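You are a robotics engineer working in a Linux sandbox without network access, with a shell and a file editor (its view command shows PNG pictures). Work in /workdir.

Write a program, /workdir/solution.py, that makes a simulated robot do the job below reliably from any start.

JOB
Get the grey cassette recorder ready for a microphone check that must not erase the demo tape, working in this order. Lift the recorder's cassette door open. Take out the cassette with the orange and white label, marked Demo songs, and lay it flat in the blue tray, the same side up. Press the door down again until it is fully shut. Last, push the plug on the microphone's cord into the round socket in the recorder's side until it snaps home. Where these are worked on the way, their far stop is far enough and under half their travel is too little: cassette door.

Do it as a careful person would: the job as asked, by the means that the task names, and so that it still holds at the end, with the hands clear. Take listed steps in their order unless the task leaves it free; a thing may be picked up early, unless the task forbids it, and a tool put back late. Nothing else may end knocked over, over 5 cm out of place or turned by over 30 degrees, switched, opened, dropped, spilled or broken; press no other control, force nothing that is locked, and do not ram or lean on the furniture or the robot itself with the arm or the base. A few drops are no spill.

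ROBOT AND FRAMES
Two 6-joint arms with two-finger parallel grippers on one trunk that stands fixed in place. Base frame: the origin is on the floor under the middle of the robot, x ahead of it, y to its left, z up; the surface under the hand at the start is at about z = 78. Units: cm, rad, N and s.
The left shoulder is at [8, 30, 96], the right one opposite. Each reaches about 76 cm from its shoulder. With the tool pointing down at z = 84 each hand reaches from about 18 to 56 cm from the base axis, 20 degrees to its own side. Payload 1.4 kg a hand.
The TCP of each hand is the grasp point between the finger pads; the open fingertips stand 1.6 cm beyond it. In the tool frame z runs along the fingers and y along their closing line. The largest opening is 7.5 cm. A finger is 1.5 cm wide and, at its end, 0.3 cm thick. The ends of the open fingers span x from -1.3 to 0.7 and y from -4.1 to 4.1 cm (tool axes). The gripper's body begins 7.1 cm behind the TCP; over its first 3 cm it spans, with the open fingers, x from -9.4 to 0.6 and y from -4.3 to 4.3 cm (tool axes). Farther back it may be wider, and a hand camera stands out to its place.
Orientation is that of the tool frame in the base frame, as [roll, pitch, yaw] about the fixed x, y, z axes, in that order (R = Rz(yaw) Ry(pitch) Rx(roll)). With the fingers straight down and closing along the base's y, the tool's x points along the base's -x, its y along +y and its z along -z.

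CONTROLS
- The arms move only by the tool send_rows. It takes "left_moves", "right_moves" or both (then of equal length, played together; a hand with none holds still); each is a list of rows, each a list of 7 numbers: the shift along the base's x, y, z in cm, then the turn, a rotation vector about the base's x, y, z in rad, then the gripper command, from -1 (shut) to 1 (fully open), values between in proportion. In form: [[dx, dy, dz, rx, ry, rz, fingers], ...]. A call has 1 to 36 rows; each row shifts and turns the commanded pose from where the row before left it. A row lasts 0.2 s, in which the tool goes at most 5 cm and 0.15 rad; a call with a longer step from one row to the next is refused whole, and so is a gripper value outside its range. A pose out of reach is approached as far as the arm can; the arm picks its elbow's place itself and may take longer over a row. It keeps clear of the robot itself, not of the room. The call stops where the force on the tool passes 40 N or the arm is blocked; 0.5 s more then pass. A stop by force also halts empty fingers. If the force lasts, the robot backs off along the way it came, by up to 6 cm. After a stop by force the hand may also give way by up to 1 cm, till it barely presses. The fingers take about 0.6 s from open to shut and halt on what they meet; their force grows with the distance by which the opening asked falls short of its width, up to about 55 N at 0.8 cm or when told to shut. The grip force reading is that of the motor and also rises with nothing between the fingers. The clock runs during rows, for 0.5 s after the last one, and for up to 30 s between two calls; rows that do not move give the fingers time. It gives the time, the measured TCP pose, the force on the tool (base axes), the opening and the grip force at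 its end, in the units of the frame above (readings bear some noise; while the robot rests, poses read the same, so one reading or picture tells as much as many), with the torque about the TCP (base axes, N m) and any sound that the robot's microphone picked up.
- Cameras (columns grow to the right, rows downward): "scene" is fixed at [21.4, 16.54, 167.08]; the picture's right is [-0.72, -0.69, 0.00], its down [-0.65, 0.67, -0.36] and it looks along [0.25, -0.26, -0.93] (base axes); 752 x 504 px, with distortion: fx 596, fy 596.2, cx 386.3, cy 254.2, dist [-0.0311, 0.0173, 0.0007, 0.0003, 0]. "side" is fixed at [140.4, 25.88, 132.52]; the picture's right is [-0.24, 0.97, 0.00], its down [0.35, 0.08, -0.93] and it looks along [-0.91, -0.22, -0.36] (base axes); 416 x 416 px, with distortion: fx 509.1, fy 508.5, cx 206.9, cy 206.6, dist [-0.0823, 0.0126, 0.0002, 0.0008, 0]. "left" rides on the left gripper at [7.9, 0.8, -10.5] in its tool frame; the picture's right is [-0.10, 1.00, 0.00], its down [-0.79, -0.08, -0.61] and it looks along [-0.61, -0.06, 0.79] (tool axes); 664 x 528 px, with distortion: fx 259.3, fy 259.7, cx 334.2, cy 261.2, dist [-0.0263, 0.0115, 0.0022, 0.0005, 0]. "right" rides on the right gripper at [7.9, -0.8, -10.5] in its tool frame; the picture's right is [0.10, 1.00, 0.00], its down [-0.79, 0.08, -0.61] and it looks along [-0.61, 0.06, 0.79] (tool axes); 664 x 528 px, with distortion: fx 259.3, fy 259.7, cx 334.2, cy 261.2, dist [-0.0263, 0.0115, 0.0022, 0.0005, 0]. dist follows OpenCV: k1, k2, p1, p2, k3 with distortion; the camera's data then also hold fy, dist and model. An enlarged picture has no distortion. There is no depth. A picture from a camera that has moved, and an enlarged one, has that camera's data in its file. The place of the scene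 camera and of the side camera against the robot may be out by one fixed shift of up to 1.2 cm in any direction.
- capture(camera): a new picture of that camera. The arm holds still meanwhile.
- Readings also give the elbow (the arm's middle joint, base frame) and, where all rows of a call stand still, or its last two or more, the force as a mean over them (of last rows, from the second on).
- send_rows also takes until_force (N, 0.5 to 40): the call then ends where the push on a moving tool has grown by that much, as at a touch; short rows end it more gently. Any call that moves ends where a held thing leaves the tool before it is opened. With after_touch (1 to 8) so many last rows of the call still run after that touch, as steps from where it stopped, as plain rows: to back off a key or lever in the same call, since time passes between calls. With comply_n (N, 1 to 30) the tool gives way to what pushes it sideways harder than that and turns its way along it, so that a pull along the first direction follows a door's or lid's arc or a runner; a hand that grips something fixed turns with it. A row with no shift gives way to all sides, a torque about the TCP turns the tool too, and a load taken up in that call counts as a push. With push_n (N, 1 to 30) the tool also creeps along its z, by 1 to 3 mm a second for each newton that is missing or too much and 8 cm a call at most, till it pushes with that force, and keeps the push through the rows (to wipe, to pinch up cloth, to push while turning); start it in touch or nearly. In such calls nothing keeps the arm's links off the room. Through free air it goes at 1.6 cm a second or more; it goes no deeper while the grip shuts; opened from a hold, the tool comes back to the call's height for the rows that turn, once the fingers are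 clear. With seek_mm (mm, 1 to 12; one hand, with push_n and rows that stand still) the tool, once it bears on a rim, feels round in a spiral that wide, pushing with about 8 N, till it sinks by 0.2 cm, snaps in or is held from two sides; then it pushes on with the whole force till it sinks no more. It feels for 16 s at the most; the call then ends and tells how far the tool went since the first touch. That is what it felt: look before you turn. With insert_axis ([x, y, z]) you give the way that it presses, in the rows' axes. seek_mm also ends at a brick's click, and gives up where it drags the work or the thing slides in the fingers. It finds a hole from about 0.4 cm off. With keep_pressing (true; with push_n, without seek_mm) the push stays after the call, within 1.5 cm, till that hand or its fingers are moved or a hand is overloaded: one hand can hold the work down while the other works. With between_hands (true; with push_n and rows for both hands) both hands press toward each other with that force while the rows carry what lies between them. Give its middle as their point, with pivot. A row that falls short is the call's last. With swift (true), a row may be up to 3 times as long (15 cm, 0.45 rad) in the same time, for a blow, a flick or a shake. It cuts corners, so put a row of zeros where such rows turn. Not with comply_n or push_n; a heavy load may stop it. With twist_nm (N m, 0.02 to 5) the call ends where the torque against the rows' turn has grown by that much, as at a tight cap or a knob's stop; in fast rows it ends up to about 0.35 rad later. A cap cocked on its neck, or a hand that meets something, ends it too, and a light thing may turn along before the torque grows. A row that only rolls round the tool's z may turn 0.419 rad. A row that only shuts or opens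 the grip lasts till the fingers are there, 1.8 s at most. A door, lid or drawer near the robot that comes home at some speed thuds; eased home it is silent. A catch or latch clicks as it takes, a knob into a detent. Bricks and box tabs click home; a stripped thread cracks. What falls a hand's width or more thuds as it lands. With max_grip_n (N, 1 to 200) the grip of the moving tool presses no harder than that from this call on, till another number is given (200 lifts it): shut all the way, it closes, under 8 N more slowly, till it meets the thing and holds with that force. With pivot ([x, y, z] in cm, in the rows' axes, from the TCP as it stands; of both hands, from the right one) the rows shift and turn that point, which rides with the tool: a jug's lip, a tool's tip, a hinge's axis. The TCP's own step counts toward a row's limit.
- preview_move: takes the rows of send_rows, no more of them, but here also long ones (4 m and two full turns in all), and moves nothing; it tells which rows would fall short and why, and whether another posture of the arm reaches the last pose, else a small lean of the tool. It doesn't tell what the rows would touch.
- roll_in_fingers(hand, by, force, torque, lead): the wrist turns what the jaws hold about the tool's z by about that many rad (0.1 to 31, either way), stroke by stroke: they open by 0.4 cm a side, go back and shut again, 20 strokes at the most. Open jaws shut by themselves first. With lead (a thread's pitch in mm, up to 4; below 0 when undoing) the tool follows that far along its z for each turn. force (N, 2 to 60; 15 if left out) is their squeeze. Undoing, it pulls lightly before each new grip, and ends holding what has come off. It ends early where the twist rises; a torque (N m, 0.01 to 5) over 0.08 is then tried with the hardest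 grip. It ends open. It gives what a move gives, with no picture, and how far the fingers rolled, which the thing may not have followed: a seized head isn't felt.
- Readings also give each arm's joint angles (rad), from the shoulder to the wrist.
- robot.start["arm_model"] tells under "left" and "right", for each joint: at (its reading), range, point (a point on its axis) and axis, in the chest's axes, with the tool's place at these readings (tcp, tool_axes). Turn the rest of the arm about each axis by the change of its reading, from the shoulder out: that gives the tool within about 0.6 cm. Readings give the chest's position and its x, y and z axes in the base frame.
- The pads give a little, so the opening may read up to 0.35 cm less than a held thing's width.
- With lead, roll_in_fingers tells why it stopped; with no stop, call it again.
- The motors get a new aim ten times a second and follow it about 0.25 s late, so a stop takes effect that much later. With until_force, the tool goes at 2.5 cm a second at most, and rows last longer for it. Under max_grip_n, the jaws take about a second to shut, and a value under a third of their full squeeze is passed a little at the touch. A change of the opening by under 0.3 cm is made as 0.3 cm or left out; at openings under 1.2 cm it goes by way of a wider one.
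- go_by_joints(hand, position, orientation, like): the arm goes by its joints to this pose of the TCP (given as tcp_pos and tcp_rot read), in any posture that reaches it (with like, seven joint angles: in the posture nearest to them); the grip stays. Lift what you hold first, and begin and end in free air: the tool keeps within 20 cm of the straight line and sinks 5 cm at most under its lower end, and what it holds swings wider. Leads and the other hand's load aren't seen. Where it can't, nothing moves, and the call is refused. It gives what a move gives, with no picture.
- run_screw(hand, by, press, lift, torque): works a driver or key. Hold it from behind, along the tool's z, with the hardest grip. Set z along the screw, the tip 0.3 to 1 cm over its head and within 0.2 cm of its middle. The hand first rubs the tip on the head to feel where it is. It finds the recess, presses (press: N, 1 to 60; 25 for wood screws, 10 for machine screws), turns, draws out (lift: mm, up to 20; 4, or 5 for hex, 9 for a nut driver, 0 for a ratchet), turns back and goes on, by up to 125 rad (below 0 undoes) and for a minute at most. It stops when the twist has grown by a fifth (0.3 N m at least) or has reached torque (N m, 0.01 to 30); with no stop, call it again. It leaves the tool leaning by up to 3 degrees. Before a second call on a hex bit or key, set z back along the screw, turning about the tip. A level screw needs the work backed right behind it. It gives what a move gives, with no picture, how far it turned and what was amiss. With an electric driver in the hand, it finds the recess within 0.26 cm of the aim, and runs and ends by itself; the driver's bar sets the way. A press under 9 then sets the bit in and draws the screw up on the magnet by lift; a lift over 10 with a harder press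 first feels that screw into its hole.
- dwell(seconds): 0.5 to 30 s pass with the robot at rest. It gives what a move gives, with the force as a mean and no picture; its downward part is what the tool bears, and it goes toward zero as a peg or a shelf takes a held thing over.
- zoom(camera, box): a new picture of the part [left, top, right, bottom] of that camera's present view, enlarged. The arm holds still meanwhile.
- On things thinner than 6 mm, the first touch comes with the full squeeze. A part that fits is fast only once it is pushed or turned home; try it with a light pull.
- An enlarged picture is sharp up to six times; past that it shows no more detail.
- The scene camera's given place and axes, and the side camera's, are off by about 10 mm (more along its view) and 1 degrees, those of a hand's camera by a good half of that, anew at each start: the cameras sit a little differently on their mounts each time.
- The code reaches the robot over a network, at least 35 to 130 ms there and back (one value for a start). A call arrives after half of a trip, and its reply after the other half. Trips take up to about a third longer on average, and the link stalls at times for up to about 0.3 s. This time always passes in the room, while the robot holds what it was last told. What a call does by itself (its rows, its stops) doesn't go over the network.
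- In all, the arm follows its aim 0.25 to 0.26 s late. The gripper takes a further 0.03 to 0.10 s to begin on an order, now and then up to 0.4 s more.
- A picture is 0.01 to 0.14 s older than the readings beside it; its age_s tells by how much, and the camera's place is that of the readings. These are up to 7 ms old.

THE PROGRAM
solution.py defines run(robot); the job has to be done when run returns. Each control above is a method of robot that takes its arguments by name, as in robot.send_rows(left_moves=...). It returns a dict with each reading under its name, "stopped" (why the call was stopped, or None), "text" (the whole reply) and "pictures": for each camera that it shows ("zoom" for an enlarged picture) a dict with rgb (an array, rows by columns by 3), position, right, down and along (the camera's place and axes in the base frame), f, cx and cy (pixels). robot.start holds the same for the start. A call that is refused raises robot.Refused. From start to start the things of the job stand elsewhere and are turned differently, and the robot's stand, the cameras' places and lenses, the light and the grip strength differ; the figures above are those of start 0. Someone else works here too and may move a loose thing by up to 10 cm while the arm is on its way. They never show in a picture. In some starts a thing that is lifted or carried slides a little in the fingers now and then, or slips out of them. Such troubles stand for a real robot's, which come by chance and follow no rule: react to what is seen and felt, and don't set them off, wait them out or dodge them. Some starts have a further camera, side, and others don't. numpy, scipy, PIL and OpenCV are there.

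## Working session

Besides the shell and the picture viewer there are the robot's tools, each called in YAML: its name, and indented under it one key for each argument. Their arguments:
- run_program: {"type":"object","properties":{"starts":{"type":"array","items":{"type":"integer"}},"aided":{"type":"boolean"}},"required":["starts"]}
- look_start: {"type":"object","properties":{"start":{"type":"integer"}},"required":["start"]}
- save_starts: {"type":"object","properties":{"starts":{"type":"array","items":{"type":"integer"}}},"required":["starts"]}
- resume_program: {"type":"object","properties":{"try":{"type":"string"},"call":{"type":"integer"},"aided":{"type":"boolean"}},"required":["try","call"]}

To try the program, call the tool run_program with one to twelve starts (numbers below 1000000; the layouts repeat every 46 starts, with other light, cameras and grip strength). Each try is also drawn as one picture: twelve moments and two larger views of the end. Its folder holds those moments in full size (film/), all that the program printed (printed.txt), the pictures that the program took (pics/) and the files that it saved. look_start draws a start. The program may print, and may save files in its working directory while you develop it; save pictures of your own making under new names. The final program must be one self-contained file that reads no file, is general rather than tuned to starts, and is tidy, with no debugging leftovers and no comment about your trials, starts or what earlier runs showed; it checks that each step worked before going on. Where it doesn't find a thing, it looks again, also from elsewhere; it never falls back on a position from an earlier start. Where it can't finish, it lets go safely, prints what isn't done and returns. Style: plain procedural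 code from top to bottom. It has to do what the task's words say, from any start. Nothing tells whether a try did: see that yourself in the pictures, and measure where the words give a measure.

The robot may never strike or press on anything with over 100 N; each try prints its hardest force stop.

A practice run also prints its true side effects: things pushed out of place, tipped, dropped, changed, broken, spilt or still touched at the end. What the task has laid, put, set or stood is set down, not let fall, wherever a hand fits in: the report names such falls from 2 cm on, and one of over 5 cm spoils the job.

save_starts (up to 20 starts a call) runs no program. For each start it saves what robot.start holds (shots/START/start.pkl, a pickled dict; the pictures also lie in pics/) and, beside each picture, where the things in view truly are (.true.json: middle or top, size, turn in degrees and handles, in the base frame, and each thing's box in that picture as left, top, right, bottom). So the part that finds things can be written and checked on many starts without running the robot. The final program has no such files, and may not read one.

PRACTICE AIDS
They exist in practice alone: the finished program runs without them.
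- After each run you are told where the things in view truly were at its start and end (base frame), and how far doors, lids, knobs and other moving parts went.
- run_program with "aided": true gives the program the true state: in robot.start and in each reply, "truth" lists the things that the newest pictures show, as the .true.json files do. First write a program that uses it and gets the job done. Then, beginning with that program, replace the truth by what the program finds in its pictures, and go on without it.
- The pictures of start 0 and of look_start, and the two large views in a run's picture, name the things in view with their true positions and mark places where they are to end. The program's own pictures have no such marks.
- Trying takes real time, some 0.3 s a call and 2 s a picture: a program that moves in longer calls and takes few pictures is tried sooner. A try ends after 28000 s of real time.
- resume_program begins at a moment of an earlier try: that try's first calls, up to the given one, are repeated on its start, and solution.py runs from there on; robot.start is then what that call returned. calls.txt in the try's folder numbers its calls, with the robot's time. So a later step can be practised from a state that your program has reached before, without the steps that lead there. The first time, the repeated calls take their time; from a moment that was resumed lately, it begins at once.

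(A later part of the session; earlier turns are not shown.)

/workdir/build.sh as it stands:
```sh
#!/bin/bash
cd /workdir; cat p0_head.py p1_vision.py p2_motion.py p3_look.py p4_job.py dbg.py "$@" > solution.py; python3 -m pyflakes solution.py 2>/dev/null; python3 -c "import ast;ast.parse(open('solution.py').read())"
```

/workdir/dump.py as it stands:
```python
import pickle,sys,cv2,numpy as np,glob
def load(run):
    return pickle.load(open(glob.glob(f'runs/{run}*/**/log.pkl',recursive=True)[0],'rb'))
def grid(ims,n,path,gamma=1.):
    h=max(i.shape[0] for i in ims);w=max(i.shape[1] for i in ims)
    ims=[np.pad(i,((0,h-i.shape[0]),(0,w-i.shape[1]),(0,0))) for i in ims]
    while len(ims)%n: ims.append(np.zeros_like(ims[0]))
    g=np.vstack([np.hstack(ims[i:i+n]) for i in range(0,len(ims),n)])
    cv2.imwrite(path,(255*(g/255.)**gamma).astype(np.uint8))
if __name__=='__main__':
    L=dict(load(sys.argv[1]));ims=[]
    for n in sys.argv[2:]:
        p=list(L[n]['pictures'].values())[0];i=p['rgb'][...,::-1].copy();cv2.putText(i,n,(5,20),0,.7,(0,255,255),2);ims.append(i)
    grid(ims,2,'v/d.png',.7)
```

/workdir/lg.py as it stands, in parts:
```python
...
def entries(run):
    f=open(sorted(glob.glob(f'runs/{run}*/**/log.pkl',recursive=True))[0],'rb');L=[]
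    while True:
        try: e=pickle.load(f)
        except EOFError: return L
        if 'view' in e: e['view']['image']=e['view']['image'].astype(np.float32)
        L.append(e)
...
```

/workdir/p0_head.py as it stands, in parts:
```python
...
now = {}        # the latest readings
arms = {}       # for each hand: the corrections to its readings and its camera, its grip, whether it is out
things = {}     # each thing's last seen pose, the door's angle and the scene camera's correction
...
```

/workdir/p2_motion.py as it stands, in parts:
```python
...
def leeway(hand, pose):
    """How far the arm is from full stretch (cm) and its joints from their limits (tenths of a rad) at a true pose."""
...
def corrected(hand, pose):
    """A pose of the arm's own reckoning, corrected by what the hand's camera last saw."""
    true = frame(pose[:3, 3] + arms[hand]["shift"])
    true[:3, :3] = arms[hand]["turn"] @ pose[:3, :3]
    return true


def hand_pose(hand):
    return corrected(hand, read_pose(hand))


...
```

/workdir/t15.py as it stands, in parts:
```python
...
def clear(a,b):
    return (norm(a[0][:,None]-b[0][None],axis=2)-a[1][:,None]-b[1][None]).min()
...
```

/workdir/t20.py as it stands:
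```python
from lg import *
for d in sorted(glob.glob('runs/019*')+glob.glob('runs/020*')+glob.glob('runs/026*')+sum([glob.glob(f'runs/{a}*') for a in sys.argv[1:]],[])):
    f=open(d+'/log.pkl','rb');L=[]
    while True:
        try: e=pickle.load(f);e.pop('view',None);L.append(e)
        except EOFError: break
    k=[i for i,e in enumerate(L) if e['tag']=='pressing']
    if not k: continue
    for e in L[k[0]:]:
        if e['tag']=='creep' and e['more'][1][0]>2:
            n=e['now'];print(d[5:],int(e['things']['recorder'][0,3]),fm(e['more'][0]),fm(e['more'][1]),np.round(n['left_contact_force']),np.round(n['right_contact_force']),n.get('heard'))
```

```bash
cd /workdir && python3 lg.py 031_start20 97:160 -f -t | cut -c1-330
```

```text
97 t308.7 STEP plug the microphone in   l:7.51[8.4, -0.2, 0.8] r:6.88[1.6, 0.1, -0.1] 
98 t308.7 plug scene [51.08  7.35 78.6 ] y-10.3 0.68 l:7.51[8.4, -0.2, 0.8] r:6.88[1.6, 0.1, -0.1] 
99 t313.1 look left [67.12  7.4  77.82] y-0.4 0.67 [ 0.38 -0.27  0.04] [-0.2 -0.4  0.1] l:7.51[-2.9, 1.0, 2.1] r:6.88[2.3, -0.7, 0.0] 
100 t313.1 plug left [51.19  7.28 78.6 ] y-10.1 0.70 l:7.51[-2.9, 1.0, 2.1] r:6.88[2.3, -0.7, 0.0] 
101 t316.3 plug near left [51.51  7.22 78.6 ] y-10.3 0.50 [-0.32  0.06  0.  ] [0.  0.  0.2] l:3.81[-2.0, -0.1, 0.6] r:6.88[2.3, 0.5, 1.1] 
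102 t325.1 creep  [ 0.04 -0.07 -0.04] [-0.1 -0.1  0. ] [-0.09  0.06 -0.82] [-0.1  0.6 -0.4] glide/pick_plug 10/2 35/1 24/1 33/1 11/2 28/2 19/3 44/3 22/2 45/1 2/2 l:3.81[-0.7, 0.0, 1.7] r:6.88[1.7, 0.0, 0.6] 
103 t336.5 look right [69.1   7.12 76.8 ] y-1.6 0.52 [-1.13 -0.5   1.19] [1.1 0.9 1.2] l:1.07[3.3, -1.6, -1.6] r:7.47[-1.4, -1.4, 0.9] 
104 t359.6 creep  [-0.41 -0.22 -1.74] [-0.8  1.7 -0.1] [-3.47 -1.93 -6.64] [-4.7 10.7 -0.8] hold_recorder/plug_in -9/2 -2/3 21/3 50/2 30/1 23/2 27/2 -2/2 -2/1 8/2 1/3 -1/1 2/3 -5/2 5/4 2/3 5/5 -1/5 3/5 -5/5 5/5 4/6 -2/5 -1/5 2/6 3/8 3/7 l:1.07[1.8, -1.8, -1.0] r:0.00[-6.0, -1.8, 7.0] 
105 t359.6 pressing  [-0.41 -0.22  0.26] [-0.8  1.7 -0.1] [-3.47 -1.93 -6.64] [-4.7 10.7 -0.8] l:1.07[1.8, -1.8, -1.0] r:0.00[-6.0, -1.8, 7.0] 
106 t360.4 look left [67.38  6.63 78.08] y-0.7 0.62 [0.34 0.29 0.11] [0.6 0.8 0.4] l:1.07[-1.2, 0.5, -2.2] r:0.00[-2.9, -0.3, 6.3] 
107 t365.1 socket left [67.57  6.06 78.21] y-0.3 0.25 [-0.03 -1.05  0.22] [-0.  0.  0.] l:1.07[-1.8, 0.7, 2.2] r:0.00[-1.8, -1.8, 6.7] 
108 t367.9 look left [67.6   7.13 77.98] y-0.3 0.59 [-0.   -0.01  0.04] [-0.1  0.  -0. ] l:1.07[-2.3, 1.6, -2.5] r:0.00[-3.7, -0.4, 6.5] 
109 t371.9 socket left [67.58  6.2  78.25] y-0.3 0.23 [-0.02 -0.91  0.25] [-0.  0.  0.] l:1.07[-0.6, -0.9, 1.3] r:0.00[-2.2, -0.2, 7.3] 
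110 t395.2 creep  [-0.28  0.16 -0.96] [ 0.4  1.1 -0. ] [-1.14  0.59 -2.84] [ 1.3  3.2 -0.4] glide/plug_in 2/0 17/0 11/-0 9/1 2/2 20/3 2/4 -1/4 2/4 3/4 -1/6 4/7 -1/7 l:1.07[-1.4, -0.4, 7.4] r:0.00[-4.2, 0.5, -0.4] 
111 t404.9 recorder scene [67.59  7.09 78.06] y-0.4 0.75 l:3.96[-6.6, -0.4, -1.1] r:0.00[-3.1, 1.7, -0.9] 
112 t404.9 STEP plug the microphone in   l:3.96[-6.6, -0.4, -1.1] r:0.00[-3.1, 1.7, -0.9] 
113 t404.9 plug scene [51.25  7.49 78.6 ] y9.7 0.75 l:3.96[-6.6, -0.4, -1.1] r:0.00[-3.1, 1.7, -0.9] 
114 t414.3 look left [67.34  7.9  77.85] y0.1 0.67 [ 0.03 -0.52 -0.2 ] [-0.6 -1.1 -0.5] l:7.47[5.8, -3.8, 1.1] r:0.00[-2.6, -0.3, -0.4] 
115 t414.3 plug left [51.67  7.38 78.6 ] y9.7 0.67 l:7.47[5.8, -3.8, 1.1] r:0.00[-2.6, -0.3, -0.4] 
116 t417.5 plug near left [51.89  7.42 78.6 ] y9.6 0.45 [-0.22 -0.05  0.  ] [0.  0.  0.1] l:3.77[3.8, -1.6, 0.2] r:0.00[-2.8, 0.3, -0.8] 
117 t428.3 recorder scene [67.58  7.08 78.01] y-0.4 0.75 l:4.07[-2.9, -0.7, 0.0] r:0.00[-1.4, 1.1, 0.3] 
118 t428.3 STEP plug the microphone in   l:4.07[-2.9, -0.7, 0.0] r:0.00[-1.4, 1.1, 0.3] 
119 t428.3 plug scene [51.25  7.49 78.6 ] y9.7 0.75 l:4.07[-2.9, -0.7, 0.0] r:0.00[-1.4, 1.1, 0.3] 
120 t438.0 look left [67.54  6.79 78.07] y-0.6 0.68 [ 0.04  0.22 -0.07] [0.  0.  0.2] l:7.47[2.1, -1.8, 2.4] r:0.00[-1.6, 0.4, -1.0] 
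121 t438.0 plug left [51.38  7.46 78.6 ] y9.7 0.68 l:7.47[2.1, -1.8, 2.4] r:0.00[-1.6, 0.4, -1.0] 
122 t440.7 plug near left [51.56  7.52 78.6 ] y10.0 0.56 [-0.18 -0.06  0.  ] [ 0.   0.  -0.3] l:3.77[0.2, -0.4, 1.9] r:0.00[-1.6, -0.1, 0.6] 
123 t447.0 creep  [ 0.16 -0.07  0.02] [-0.3 -0.4 -0.1] [ 0.13 -0.11 -0.61] [-0.5  0.2 -0.4] glide/pick_plug 57/1 23/0 20/1 9/0 13/1 68/1 23/1 35/2 l:3.77[-5.7, 3.4, 1.5] r:0.00[-1.9, 0.1, -0.7] 
124 t456.8 look right [67.51  7.29 77.95] y-0.2 0.49 [ 0.05 -0.19  0.04] [ 0.  -0.  -0.2] l:1.07[4.6, -2.0, -0.8] r:7.51[0.6, 0.6, 1.3] 
125 t479.2 creep  [-0.28 -0.02 -1.79] [-0.5  1.3  0.1] [-3.23 -1.76 -6.48] [-4.6 10.2 -0.9] hold_recorder/plug_in 17/1 -12/2 16/1 17/0 32/2 28/2 3/2 4/1 2/2 1/3 6/2 1/3 2/2 5/4 -3/4 -3/3 7/5 -3/3 2/5 -3/3 5/6 0/5 1/6 -1/6 2/7 5/7 l:1.07[2.8, -1.0, -1.3] r:0.00[-9.8, -3.3, 7.4] 
126 t479.2 pressing  [-0.28 -0.02  0.21] [-0.5  1.3  0.1] [-3.23 -1.76 -6.48] [-4.6 10.2 -0.9] l:1.07[2.8, -1.0, -1.3] r:0.00[-9.8, -3.3, 7.4] 
127 t480.0 look left [67.73  6.7  78.08] y-0.6 0.62 [0.01 0.22 0.18] [0.7 1.  0.2] l:1.07[7.7, -2.6, -2.0] r:0.00[-4.8, -2.2, 5.7] 
128 t484.0 socket left [67.6   7.27 77.91] y-0.4 0.37 [ 0.01  0.19 -0.09] [-0.  0. -0.] l:1.07[0.1, -0.3, 1.0] r:0.00[-4.5, -1.2, 7.2] 
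129 t484.0 pin left [53.41  4.28 80.32] y0.9 0.35 [ 0.01 -0.    0.01] [ 0.  -1.9 -0.2] l:1.07[0.1, -0.3, 1.0] r:0.00[-4.5, -1.2, 7.2] 
130 t493.5 creep  [-0.01 -0.07 -0.01] [ 0.1 -0.2  0.3] [ 0.19  0.13 -0.45] [-0.1 -0.1 -0.3] glide/push_plug_home 26/2 29/8 33/7 25/6 31/4 32/6 34/5 27/6 29/8 40/7 9/-1 28/9 l:1.07[-8.8, 2.1, 0.9] r:0.00[-4.4, -1.3, 6.4] 
131 t496.5 creep  [-0.1  -0.28 -0.05] [ 0.   0.1 -0.1] [-0.   -0.08 -0.49] [-0.1  0.3 -0.5] push_plug_home/plug_in 36/7 35/6 31/6 37/7 l:1.07[-6.7, 0.9, 1.7] r:0.00[-3.9, -1.1, 6.5] 
132 t515.2 TEXT  stopped in row 1 (left hand): the force on the tool passed its limit at 40 N (the readings are from after the stop); the commanded pose is now the measured one ['stops so far', 'stopped in row 1 (left hand)'] l:1.07[0.4, 0.4, 0.0] r:0.00[3.6, 1.1, -0.9] stopped in row 1 (left hand): the force on the tool passed 
133 t515.2 creep  [ 1.54 -0.42  1.35] [ 1.4 -2.5  2.1] [0. 0. 0.] [0. 0. 0.] push_plug_home/plug_in 31/9 5/8 2/8 3/9 2/10 3/11 -0/5 -0/13 5/9 3/5 17/6 1/13 3/6 2/10 2/4 -0/13 2/16 2/24 3/24 1/19 2/22 18/15 16/24 -67/-0 l:1.07[0.4, 0.4, 0.0] r:0.00[3.6, 1.1, -0.9] stopped in row 1 (left hand): the force on the tool passed its lim
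134 t528.7 creep  [0.03 0.01 0.02] [0.1 0.1 0. ] [-0.72 -0.45  0.95] [-1.4  1.2 -1.1] glide/push_plug_home -44/8 17/11 49/5 33/7 31/10 34/6 25/8 25/5 27/8 33/7 38/4 30/6 28/6 24/7 29/7 31/5 30/6 29/5 l:1.07[4.6, -1.5, -1.3] r:0.00[2.6, 0.7, -0.7] 
135 t530.4 look left [68.09  6.74 78.  ] y-0.6 0.61 [-0.48  0.28  0.03] [-0.   0.1  0.2] l:1.07[3.9, 0.0, -0.2] r:0.00[0.4, 0.1, -1.0] 
136 t533.7 socket left [67.6   7.34 78.08] y-0.4 0.41 [0.01 0.26 0.08] [-0.1  0.  -0. ] l:1.07[-5.9, 1.3, 2.0] r:0.00[0.9, 0.6, -1.3] 
137 t533.7 pin left [53.44  4.06 80.18] y1.3 0.39 [ 0.   -0.02  0.03] [ 0.  -3.6 -0.8] l:1.07[-5.9, 1.3, 2.0] r:0.00[0.9, 0.6, -1.3] 
138 t542.3 creep  [-0.07 -0.01 -0.02] [0.3 0.1 0.2] [-0.9  -0.32 -0.26] [-0.9  2.4 -1.3] glide/push_plug_home 53/10 30/6 25/7 34/9 25/10 33/5 25/5 30/6 35/6 26/6 33/2 l:1.07[-2.5, -1.0, 1.1] r:0.00[1.2, -0.4, -0.6] 
139 t546.0 creep  [-0.09  0.13 -0.07] [ 0.1 -0.1 -0.1] [-0.85 -0.18 -0.31] [-0.8  2.2 -1.5] push_plug_home/plug_in 8/3 47/10 30/7 26/8 21/7 l:1.07[-7.1, 2.5, 0.0] r:0.00[1.3, 0.2, 0.6] 
140 t561.7 creep  [-0.1   0.33  0.17] [ 0.7 -0.   0.7] [ 3.23  3.14 -1.33] [ 4.  -5.4  6.1] push_plug_home/plug_in 29/9 5/-2 4/9 5/10 4/-2 -0/5 3/5 6/8 3/15 2/16 -0/6 0/15 3/19 9/19 8/21 11/18 28/19 33/24 13/18 23/20 32/23 l:1.07[-23.1, 3.9, 7.8] r:0.00[0.8, 0.5, -1.1] 
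141 t582.7 creep  [ 0.08 -0.02  0.02] [ 0.1 -0.1 -0.2] [-0.73 -0.54  0.88] [-1.4  0.9 -1.1] glide/push_plug_home 3/3 4/8 4/-2 2/12 10/2 -15/8 68/10 19/8 27/6 32/5 22/7 28/12 34/7 22/6 31/7 37/7 33/6 34/10 29/8 26/7 32/6 39/6 23/4 25/5 32/10 17/6 l:1.07[5.6, -0.9, -2.2] r:0.00[-0.1, 0.2, 0.6] 
142 t598.2 MISS  right [-0.6  -0.3  -1.13] [-2.   4.2 -2.1] l:1.07[4.0, -1.3, -1.3] r:0.00[3.7, 1.1, 2.1] 
143 t612.9 creep  [-0.32  0.04 -0.13] [0.1 1.  0.1] [-2.02 -0.07 -2.58] [-1.4  5.2  0.1] glide/plug_in 31/0 38/2 34/1 52/1 24/1 2/3 -1/3 1/3 3/5 0/5 -1/6 2/6 1/7 3/7 0/6 l:1.07[-3.7, 1.8, 6.4] r:0.00[1.2, -0.4, 1.6] 
144 t622.6 recorder scene [69.44  7.09 78.07] y3.5 0.77 l:3.96[-3.5, -1.3, -0.3] r:0.00[-0.3, 1.5, -0.1] 
145 t622.6 STEP plug the microphone in   l:3.96[-3.5, -1.3, -0.3] r:0.00[-0.3, 1.5, -0.1] 
146 t622.6 plug scene [52.68  7.32 78.6 ] y10.4 0.72 l:3.96[-3.5, -1.3, -0.3] r:0.00[-0.3, 1.5, -0.1] 
147 t632.2 look left [68.66  7.6  77.77] y3.9 0.67 [ 0.55 -0.22 -0.14] [-0.7 -1.1 -0.4] l:7.47[-0.8, 0.2, 1.6] r:0.00[-0.5, 0.1, 0.0] 
148 t632.2 plug left [52.83  7.24 78.6 ] y10.4 0.70 l:7.47[-0.8, 0.2, 1.6] r:0.00[-0.5, 0.1, 0.0] 
149 t636.3 plug near left [53.24  7.14 78.6 ] y10.1 0.42 [-0.41  0.1   0.  ] [0.  0.  0.3] l:3.77[-2.0, 2.7, 0.7] r:0.00[-0.4, -0.3, 0.4] 
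150 t647.1 recorder scene [69.44  7.09 78.  ] y3.5 0.77 l:4.07[5.0, 0.7, 1.6] r:0.00[-0.5, -0.5, 0.9] 
```

View /workdir/runs/031_start20/film.png

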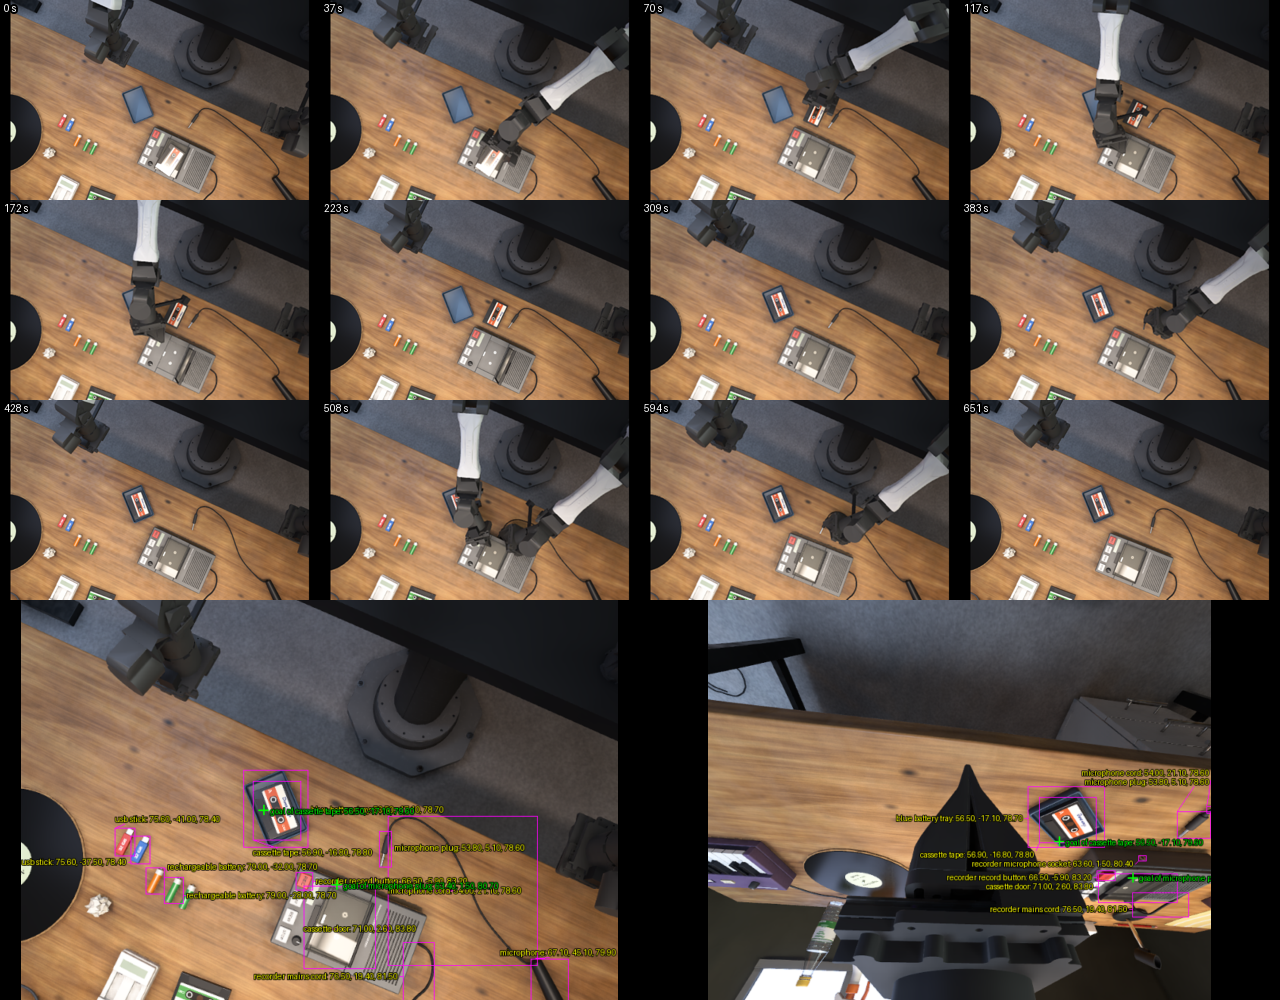

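```bash
cd /workdir && python3 lg.py 031_start20 107 109 128 149 && python3 lg.py 031_start20 22:70 -t | cut -c1-220
```

```text
22 t84.5 STEP open the door    
23 t93.7 look right [67.87  7.63 77.28] y-0.6 0.63 [-0.58 -0.49  0.62] [-0.4 -1.5  0.3]  
24 t96.2 look right [67.74  7.08 77.97] y-0.5 0.60 [-0.12  0.01  0.04] [-0.2 -0.1  0.1]  
25 t110.6 creep  [-0.24 -0.03 -0.09] [-0.4  1.  -0.1] [-1.3  -0.55 -2.37] [-1.5  4.   0.2] glide/lift_tab 47/0 44/2 13/2 35/1 27/2 -8/3 10/2 7/3 -4/3 1/2 4/3 -4/3 3/2 2/2 -3/3  
26 t118.5 creep  [-0.08 -0.   -0.04] [ 0.  -0.3 -0.3] [ 0.36 -0.22 -0.77] [-0.1 -0.4 -0.5] glide/lift_tab 6/7 27/7 27/13 21/14 22/7 10/7 29/7 4/10 20/9  
27 t130.5 creep  [-0.24 -0.17 -0.82] [-0.1  0.9  0.1] [0.41 0.07 1.77] [ 1.1 -1.9  0.1] lift_tab/open_door 2/-2 -4/-2 4/0 1/1 6/2 -4/2 3/2 -4/2 2/3 4/3 27/3 0/3 8/2 63/3 10/3 105/2  
28 t141.1 sweep  [ 0.01  0.07 -0.44] [-0.1  0.4 -0.4]  
29 t143.5 sweep  [-0.34 -0.06 -0.36] [-0.1  0.3  0.2]  
30 t146.0 sweep  [ 0.16 -0.12  0.13] [ 0.2 -0.4 -0.2]  
31 t149.2 sweep  [ 0.16 -0.09  0.2 ] [-0.3  0.3  0.1]  
32 t150.1 sweep  [-0.08  0.2   0.1 ] [0.1 0.2 0.2]  
33 t151.1 sweep  [0.01 0.09 0.1 ] [-0.1  0.1 -0. ]  
34 t152.1 sweep  [-0.07 -0.09  0.04] [0.1 0.1 0. ]  
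35 t152.9 sweep  [-0.11 -0.05 -0.1 ] [-0.   0.2 -0. ]  
36 t155.4 look right [68.    6.94 77.61] y-1.0 0.60 [-0.16 -0.14  0.48] [0.8 0.8 0.6]  
37 t161.0 angle  0.83 83 [37 40 43 50 42 44 42 35 39 41 49 41 62]  
38 t161.0 door right [67.6   3.62 85.3 ] y-0.4  
39 t161.0 door scene [67.6   3.62 85.3 ] y-0.4  
40 t161.0 recorder scene [67.61  7.1  77.94] y-0.3 0.74  
41 t161.0 STEP open the door    
42 t169.8 look right [67.15  7.2  78.61] y0.4 0.63 [ 0.21  0.13 -0.56] [-0.7 -0.6 -0.7]  
43 t174.6 sweep  [-0.11 -0.03  0.06] [-0.2  0.5  0.3]  
44 t175.9 sweep  [0.02 0.34 0.24] [ 0.3 -0.   0. ]  
45 t178.6 sweep  [-0.08  0.05  0.25] [ 0.1 -0.6  0.3]  
46 t181.1 sweep  [-0.01 -0.06 -0.43] [-0.1  0.8 -0.1]  
47 t182.1 sweep  [ 0.25  0.11 -0.07] [-0.2  0.2  0.1]  
48 t183.0 sweep  [-0.08 -0.    0.01] [-0.1  0.  -0.3]  
49 t184.2 sweep  [ 0.13 -0.09 -0.09] [ 0.1 -0.1  0. ]  
50 t184.9 sweep  [ 0.09  0.   -0.02] [ 0.2 -0.2  0.1]  
51 t187.6 look right [68.01  6.93 77.52] y-1.1 0.62 [-0.22 -0.12  0.56] [0.7 0.7 0.8]  
52 t192.8 angle  0.78 83 [38 42 45 52 45 48 46 40 40 45 50 41 61]  
53 t192.8 door right [67.58  3.65 85.3 ] y-0.3  
54 t192.8 door scene [67.58  3.65 85.3 ] y-0.3  
55 t192.8 recorder scene [67.6   7.11 78.  ] y-0.3 0.74  
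56 t192.8 STEP open the door    
57 t200.8 look right [67.09  7.17 78.49] y0.4 0.60 [ 0.23  0.13 -0.47] [-0.6 -0.7 -0.8]  
58 t205.7 sweep  [-0.08  0.04 -0.02] [ 0.1 -0.   0.5]  
59 t207.8 sweep  [-0.03  0.05  0.18] [ 0.3 -0.1 -0.4]  
60 t209.5 sweep  [-0.07  0.15  0.33] [ 0.3 -0.3  0.2]  
61 t210.6 sweep  [-0.01 -0.21 -0.41] [ 0.1  0.3 -0. ]  
62 t212.3 sweep  [-0.06 -0.18 -0.17] [-0.4  0.4  0.2]  
63 t213.3 sweep  [ 0.01  0.2  -0.11] [-0.1  0.2 -0. ]  
64 t214.2 sweep  [ 0.09 -0.04 -0.05] [ 0.2  0.1 -0.3]  
65 t215.0 sweep  [-0.04  0.03  0.06] [-0.2 -0.2  0.1]  
66 t217.7 look right [68.05  6.97 77.6 ] y-1.1 0.61 [-0.26 -0.12  0.48] [0.6 0.7 0.7]  
67 t222.9 angle  0.77 100 [37 41 44 50 44 48 46 38 41 45 51 40 60]  
68 t222.9 door right [67.58  4.41 86.94] y-0.3  
69 t222.9 door scene [67.58  4.41 86.94] y-0.3  
```

View /workdir/v/d.png

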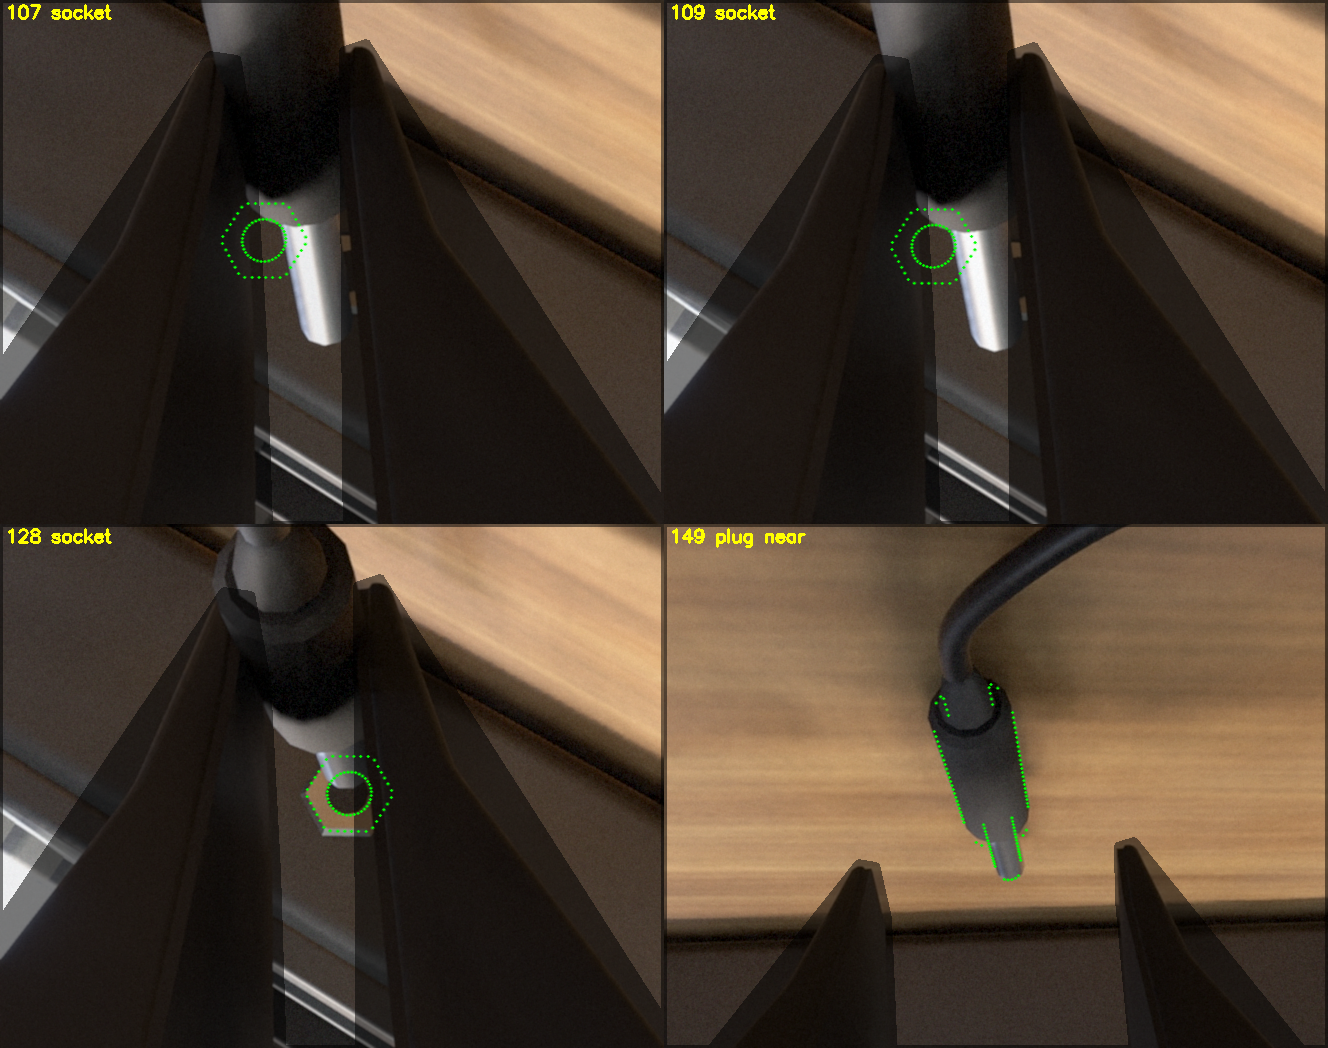

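```bash
cd /workdir; python3 t20.py 028 031; ls runs | tr '\n' ' '
```

```text
019_start0 56 [1.85 0.14 0.18] [ 0.4 -1.5  0.9] [4.05 0.68 0.51] [ 2.  -8.3  5.1] [-18.   7.  14.] [1. 1. 6.] snap
019_start12 60 [1.7  0.08 0.25] [ 0.2 -1.5  0.9] [ 4.22 -0.01  1.39] [  0.5 -10.    4.6] [-17.   9.  14.] [3. 1. 7.] snap
019_start23 68 [1.11 0.14 0.1 ] [ 0.3 -1.4  0.6] [3.91 0.19 0.64] [  0.2 -10.6   4.9] [-22.  11.  13.] [1. 0. 6.] snap
020_start1 54 [1.65 0.05 0.21] [-0.  -1.6  0.6] [4.9  0.39 1.82] [  1.  -10.9   5.2] [-16.   7.  13.] [4. 0. 7.] snap
020_start2 52 [1.73 0.11 0.17] [ 0.5 -1.5  0.7] [4.3  0.88 0.67] [ 3.2 -9.   4.7] [-20.   6.  15.] [2. 1. 7.] snap
020_start3 64 [1.3  0.03 0.1 ] [-0.3 -1.7  0.8] [4.45 0.28 1.01] [ -0.6 -10.2   5.2] [-14.   7.  10.] [1. 0. 5.] snap
020_start4 65 [1.73 0.08 0.23] [ 0.1 -1.8  0.8] [3.95 0.14 1.46] [  0.7 -10.6   4.2] [-16.   8.  13.] [3. 1. 6.] snap
020_start5 63 [1.43 0.05 0.18] [ 0.1 -1.2  0.7] [4.5  0.19 1.52] [  0.5 -11.2   4.3] [-19.   8.  10.] [3. 1. 6.] snap
020_start6 57 [1.45 0.05 0.26] [-0.  -1.6  0.9] [4.6  0.46 1.85] [  0.7 -10.6   5.5] [-17.   8.  14.] [1. 0. 6.] snap
026_start10 59 [1.5  0.06 0.25] [-0.1 -1.5  0.8] [5.35 0.3  2.29] [  0.4 -12.2   5.5] [-18.  10.  13.] [7. 3. 5.] snap
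026_start11 53 [1.66 0.01 0.17] [ 0.3 -1.6  0.8] [4.27 0.27 1.1 ] [ 1.2 -9.1  5.2] [-21.  11.  16.] [2. 2. 7.] snap
026_start5 63 [1.28 0.09 0.16] [-0.2 -1.1  0.7] [4.41 0.27 1.56] [  0.6 -11.    4.6] [-13.   7.  14.] [-0. -2.  6.] snap
026_start7 65 [-0.07  0.21  0.17] [ 0.1 -0.4  0.5] [7.3  1.69 5.84] [ -0.7 -17.7   6.8] [-19.   1.   1.] [3. 1. 5.] None
026_start7 65 [1.15 0.05 0.09] [ 0.5 -1.7  0.6] [4.53 0.92 0.79] [  2.  -10.4   4.7] [-20.   7.  13.] [2. 0. 5.] snap
026_start8 61 [1.54 0.09 0.17] [ 0.1 -1.5  0.8] [4.62 0.59 1.3 ] [  1.6 -10.3   5.5] [-22.   9.  13.] [1. 0. 6.] snap
026_start9 68 [0.83 0.14 0.09] [ 0.2 -1.1  0.7] [4.65 0.17 1.03] [  0.5 -12.4   5.5] [-21.  11.  14.] [2. 1. 5.] snap
028_start14 69 [0.59 0.46 0.22] [ 0.6 -0.4  0.6] [3.48 0.48 0.22] [ 0.9 -8.4  5.3] [-19.  10.  12.] [1. 1. 5.] snap
028_start15 52 [1.82 0.28 0.23] [ 0.4 -1.6  0.9] [3.58 0.37 0.26] [ 2.  -7.6  4.4] [-18.  10.  16.] [ 2. -0.  6.] snap
028_start16 59 [1.89 0.15 0.36] [ 0.6 -1.9  0.9] [3.48 0.17 0.36] [ 1.2 -8.5  4.6] [-17.  10.  16.] [2. 1. 6.] snap
028_start17 62 [1.65 0.21 0.34] [ 0.4 -1.8  1. ] [4.2  0.23 0.35] [  1.5 -10.8   4.8] [-19.   8.  14.] [1. 0. 5.] snap
028_start19 64 [1.59 0.25 0.08] [ 0.3 -1.7  0.8] [4.1  0.28 0.04] [ 1.8 -9.7  4.4] [-21.   8.  13.] [2. 2. 4.] snap
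028_start20 67 [-0.04  0.44 -0.05] [ 0.1 -0.2  0.3] [ 2.78  0.37 -0.09] [ 0.4 -6.7  2.4] [-22.   6.   6.] [ 2.  1. -0.] None
028_start20 67 [ 0.    0.33 -0.13] [ 0.  -0.8  0.4] [ 2.69  0.34 -0.16] [ 0.6 -7.   2.5] [-17.   4.   6.] [ 1. -1. -0.] None
028_start20 69 [1.16 0.29 0.25] [ 0.1 -1.2  0.8] [3.93 0.55 0.29] [ 0.3 -9.2  4.7] [-20.   9.  11.] [3. 1. 5.] snap
028_start21 59 [1.86 0.13 0.28] [ 0.4 -1.5  0.9] [3.79 0.14 0.28] [ 1.7 -8.4  4.4] [-19.   9.  14.] [3. 1. 6.] snap
031_start14 69 [ 1.54 -0.39  0.4 ] [ 0.5 -1.5  1.4] [ 4.2   2.08 -0.74] [ 6.3 -4.8  4. ] [-21.   8.  12.] [ 0. -0.  6.] snap
031_start18 59 [ 1.79 -0.19  0.39] [ 1.1 -1.4  1.1] [ 3.69  1.67 -0.67] [ 4.8 -6.9  5.7] [-19.   6.  12.] [-2. -2.  6.] snap
031_start19 64 [ 1.39 -0.16  0.03] [ 0.8 -1.5  1.1] [ 4.32  2.28 -1.38] [ 5.1 -8.2  6.4] [-24.   6.  15.] [ 0. -1.  7.] snap
031_start20 67 [-0.1   0.33  0.17] [ 0.7 -0.   0.7] [ 3.23  3.14 -1.33] [ 4.  -5.4  6.1] [-23.   4.   8.] [ 1.  0. -1.] None
003_start0 004_start13 004_start22 005_start0 006_start0 007_start0 008_start13 009_start13 010_start13 011_start13 012_start13 013_start13 014_start13 015_start13 015_start23 016_start13 017_start13 018_start13 019_start0 019_start12 019_start23 020_start1 020_start2 020_start3 020_start4 020_start5 020_start6 021_start5 022_start5 023_start5 024_start5 025_start5 026_start10 026_start11 026_start5 026_start7 026_start8 026_start9 027_start7 028_start14 028_start15 028_start16 028_start17 028_start18 028_start19 028_start20 028_start21 029_start18 030_start18 031_start14 031_start18 031_start19 031_start20 
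```

```bash
cd /workdir && cat > t25.py <<'E'
from lg import *
import dev
for run in sys.argv[1:]:
  for d in sorted(glob.glob(f'runs/{run}*')):
    L=entries(d[5:])
    for i,e in enumerate(L):
        if e['tag']=='creep' and 'plug_home' in e['more'][2]['by'] and not e['more'][2]['by'].startswith('glide') and len(e['more'][2]['trace'])>7:
            now.clear();now.update(e['now']);arms.clear();arms.update(e['arms']);things.clear();things.update(e['things'])
            cmd=arms['left'].get('command')
            print(d[5:],i,np.round(leeway('left',hand_pose('left')),1),cmd is not None and np.round(leeway('left',corrected('left',cmd)),1),np.round(now['left_joint angles'],2),' '.join(f'{m*100:.0f}/{f:.0f}' for a,m,f in e['more'][2]['trace']),now.get('heard'))
E
python3 t25.py 031; cat dev.py | head -30; cat mkres.py
```

```text
031_start14 82 [9.  8.6] [6.8 9.5] [ 0.36  0.9   0.    1.44 -0.05  1.3   0.68] 25/9 7/1 -1/1 4/8 3/8 6/6 1/10 -0/12 2/15 2/15 2/16 2/17 3/16 1/18 9/21 snap
031_start18 82 [21.3  4.9] [20.6  5.5] [ 0.2   0.53  0.    2.13 -0.33  1.18  0.56] 7/4 2/5 6/10 3/9 1/5 0/10 5/10 2/10 1/9 1/15 2/13 3/14 4/19 snap
031_start19 93 [12.2  7.5] [11.7  8.2] [ 0.26  0.79  0.    1.64 -0.    1.2   0.6 ] 20/3 14/6 3/7 4/3 3/2 1/8 2/9 3/10 1/12 3/7 3/12 2/15 3/16 3/20 1/18 10/24 snap
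031_start20 133 [ 5.5 10.2] [ 5.5 10.2] [0.33 1.06 0.   1.17 0.22 1.24 0.59] 31/9 5/8 2/8 3/9 2/10 3/11 -0/5 -0/13 5/9 3/5 17/6 1/13 3/6 2/10 2/4 -0/13 2/16 2/24 3/24 1/19 2/22 18/15 16/24 -67/-0 None
031_start20 140 [ 3.4 10.9] [ 3.4 11.2] [0.33 1.13 0.   0.98 0.33 1.26 0.6 ] 29/9 5/-2 4/9 5/10 4/-2 -0/5 3/5 6/8 3/15 2/16 -0/6 0/15 3/19 9/19 8/21 11/18 28/19 33/24 13/18 23/20 32/23 None
import pickle,glob,time,json,sys
for _f in ("p0_head","p1_vision","p2_motion","p3_look","p4_job"): exec(open(f"/workdir/{_f}.py").read())
things.update({"scene camera": np.eye(4), "door": 0.0})
for _h in SHOULDERS: arms[_h] = {"shift": np.zeros(3), "turn": np.eye(3), "mount": np.eye(4), "grip": 1.0, "out": False, "placed": False}
def note(*a): pass
from dump import load,grid
from summ import things as truth
np.set_printoptions(precision=2,suppress=True,linewidth=170)
def draw(view,items,scale=1,text=''):
    im=(255*(view['image'][...,::-1]/255)**.75).astype(np.uint8).copy()
    im[view['free']==0]//=2
    im=cv2.resize(im,None,fx=scale,fy=scale,interpolation=cv2.INTER_CUBIC if scale>=1 else cv2.INTER_AREA)
    for parts,pose,col in items:
        e=parts(view,pose) if callable(parts) else outline(view,parts,pose,4)
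        if len(e[0])==0: continue
        for u in edge_pixels(view,e,pose)[0]:
            if np.abs(u).max()<5000: cv2.circle(im,tuple(np.round(((u+.5)*scale-.5)*16).astype(int)),14,col,-1,cv2.LINE_AA,4)
    cv2.putText(im,text,(5,18),0,.6,(0,255,255),2)
    return im
def tcp(r,h):
    T=np.eye(4);T[:3,:3]=Rotation.from_euler('xyz',r[h+'_tcp_rot']).as_matrix();T[:3,3]=r[h+'_tcp_pos'];return T
def rv(T): return np.degrees(Rotation.from_matrix(T[:3,:3]).as_rotvec())
def placed(parts,T,tint=True):
    return [(apply(T,m),h,r,t if tint else None) for m,h,r,t in parts]
# python3 mkres.py RUN idx "code": driver that restores my state at log entry idx; prints the call number
from lg import *
import base64,os
e=entries(sys.argv[1])[int(sys.argv[2])]
st=base64.b64encode(pickle.dumps((e['arms'],e['things']))).decode()
body=sys.argv[3].replace(';;','\n    ')
open('er.py','w').write(f'''

def run(robot):
    import base64
    now.update(robot.start);a,t=pickle.loads(base64.b64decode("{st}"));arms.update(a);[x.setdefault('command',read_pose(k)) for k,x in arms.items()];things.update(t)
    {body}
''')
os.system('./build.sh er.py')
d=sorted(glob.glob(f'runs/{sys.argv[1]}*'))[0]
c=[l.split() for l in open(d+'/calls.txt') if l[0].isdigit() and 'send_rows' in l]
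print(d,[x[0] for x in c if abs(float(x[1])-e['now']['t'])<.11])
```

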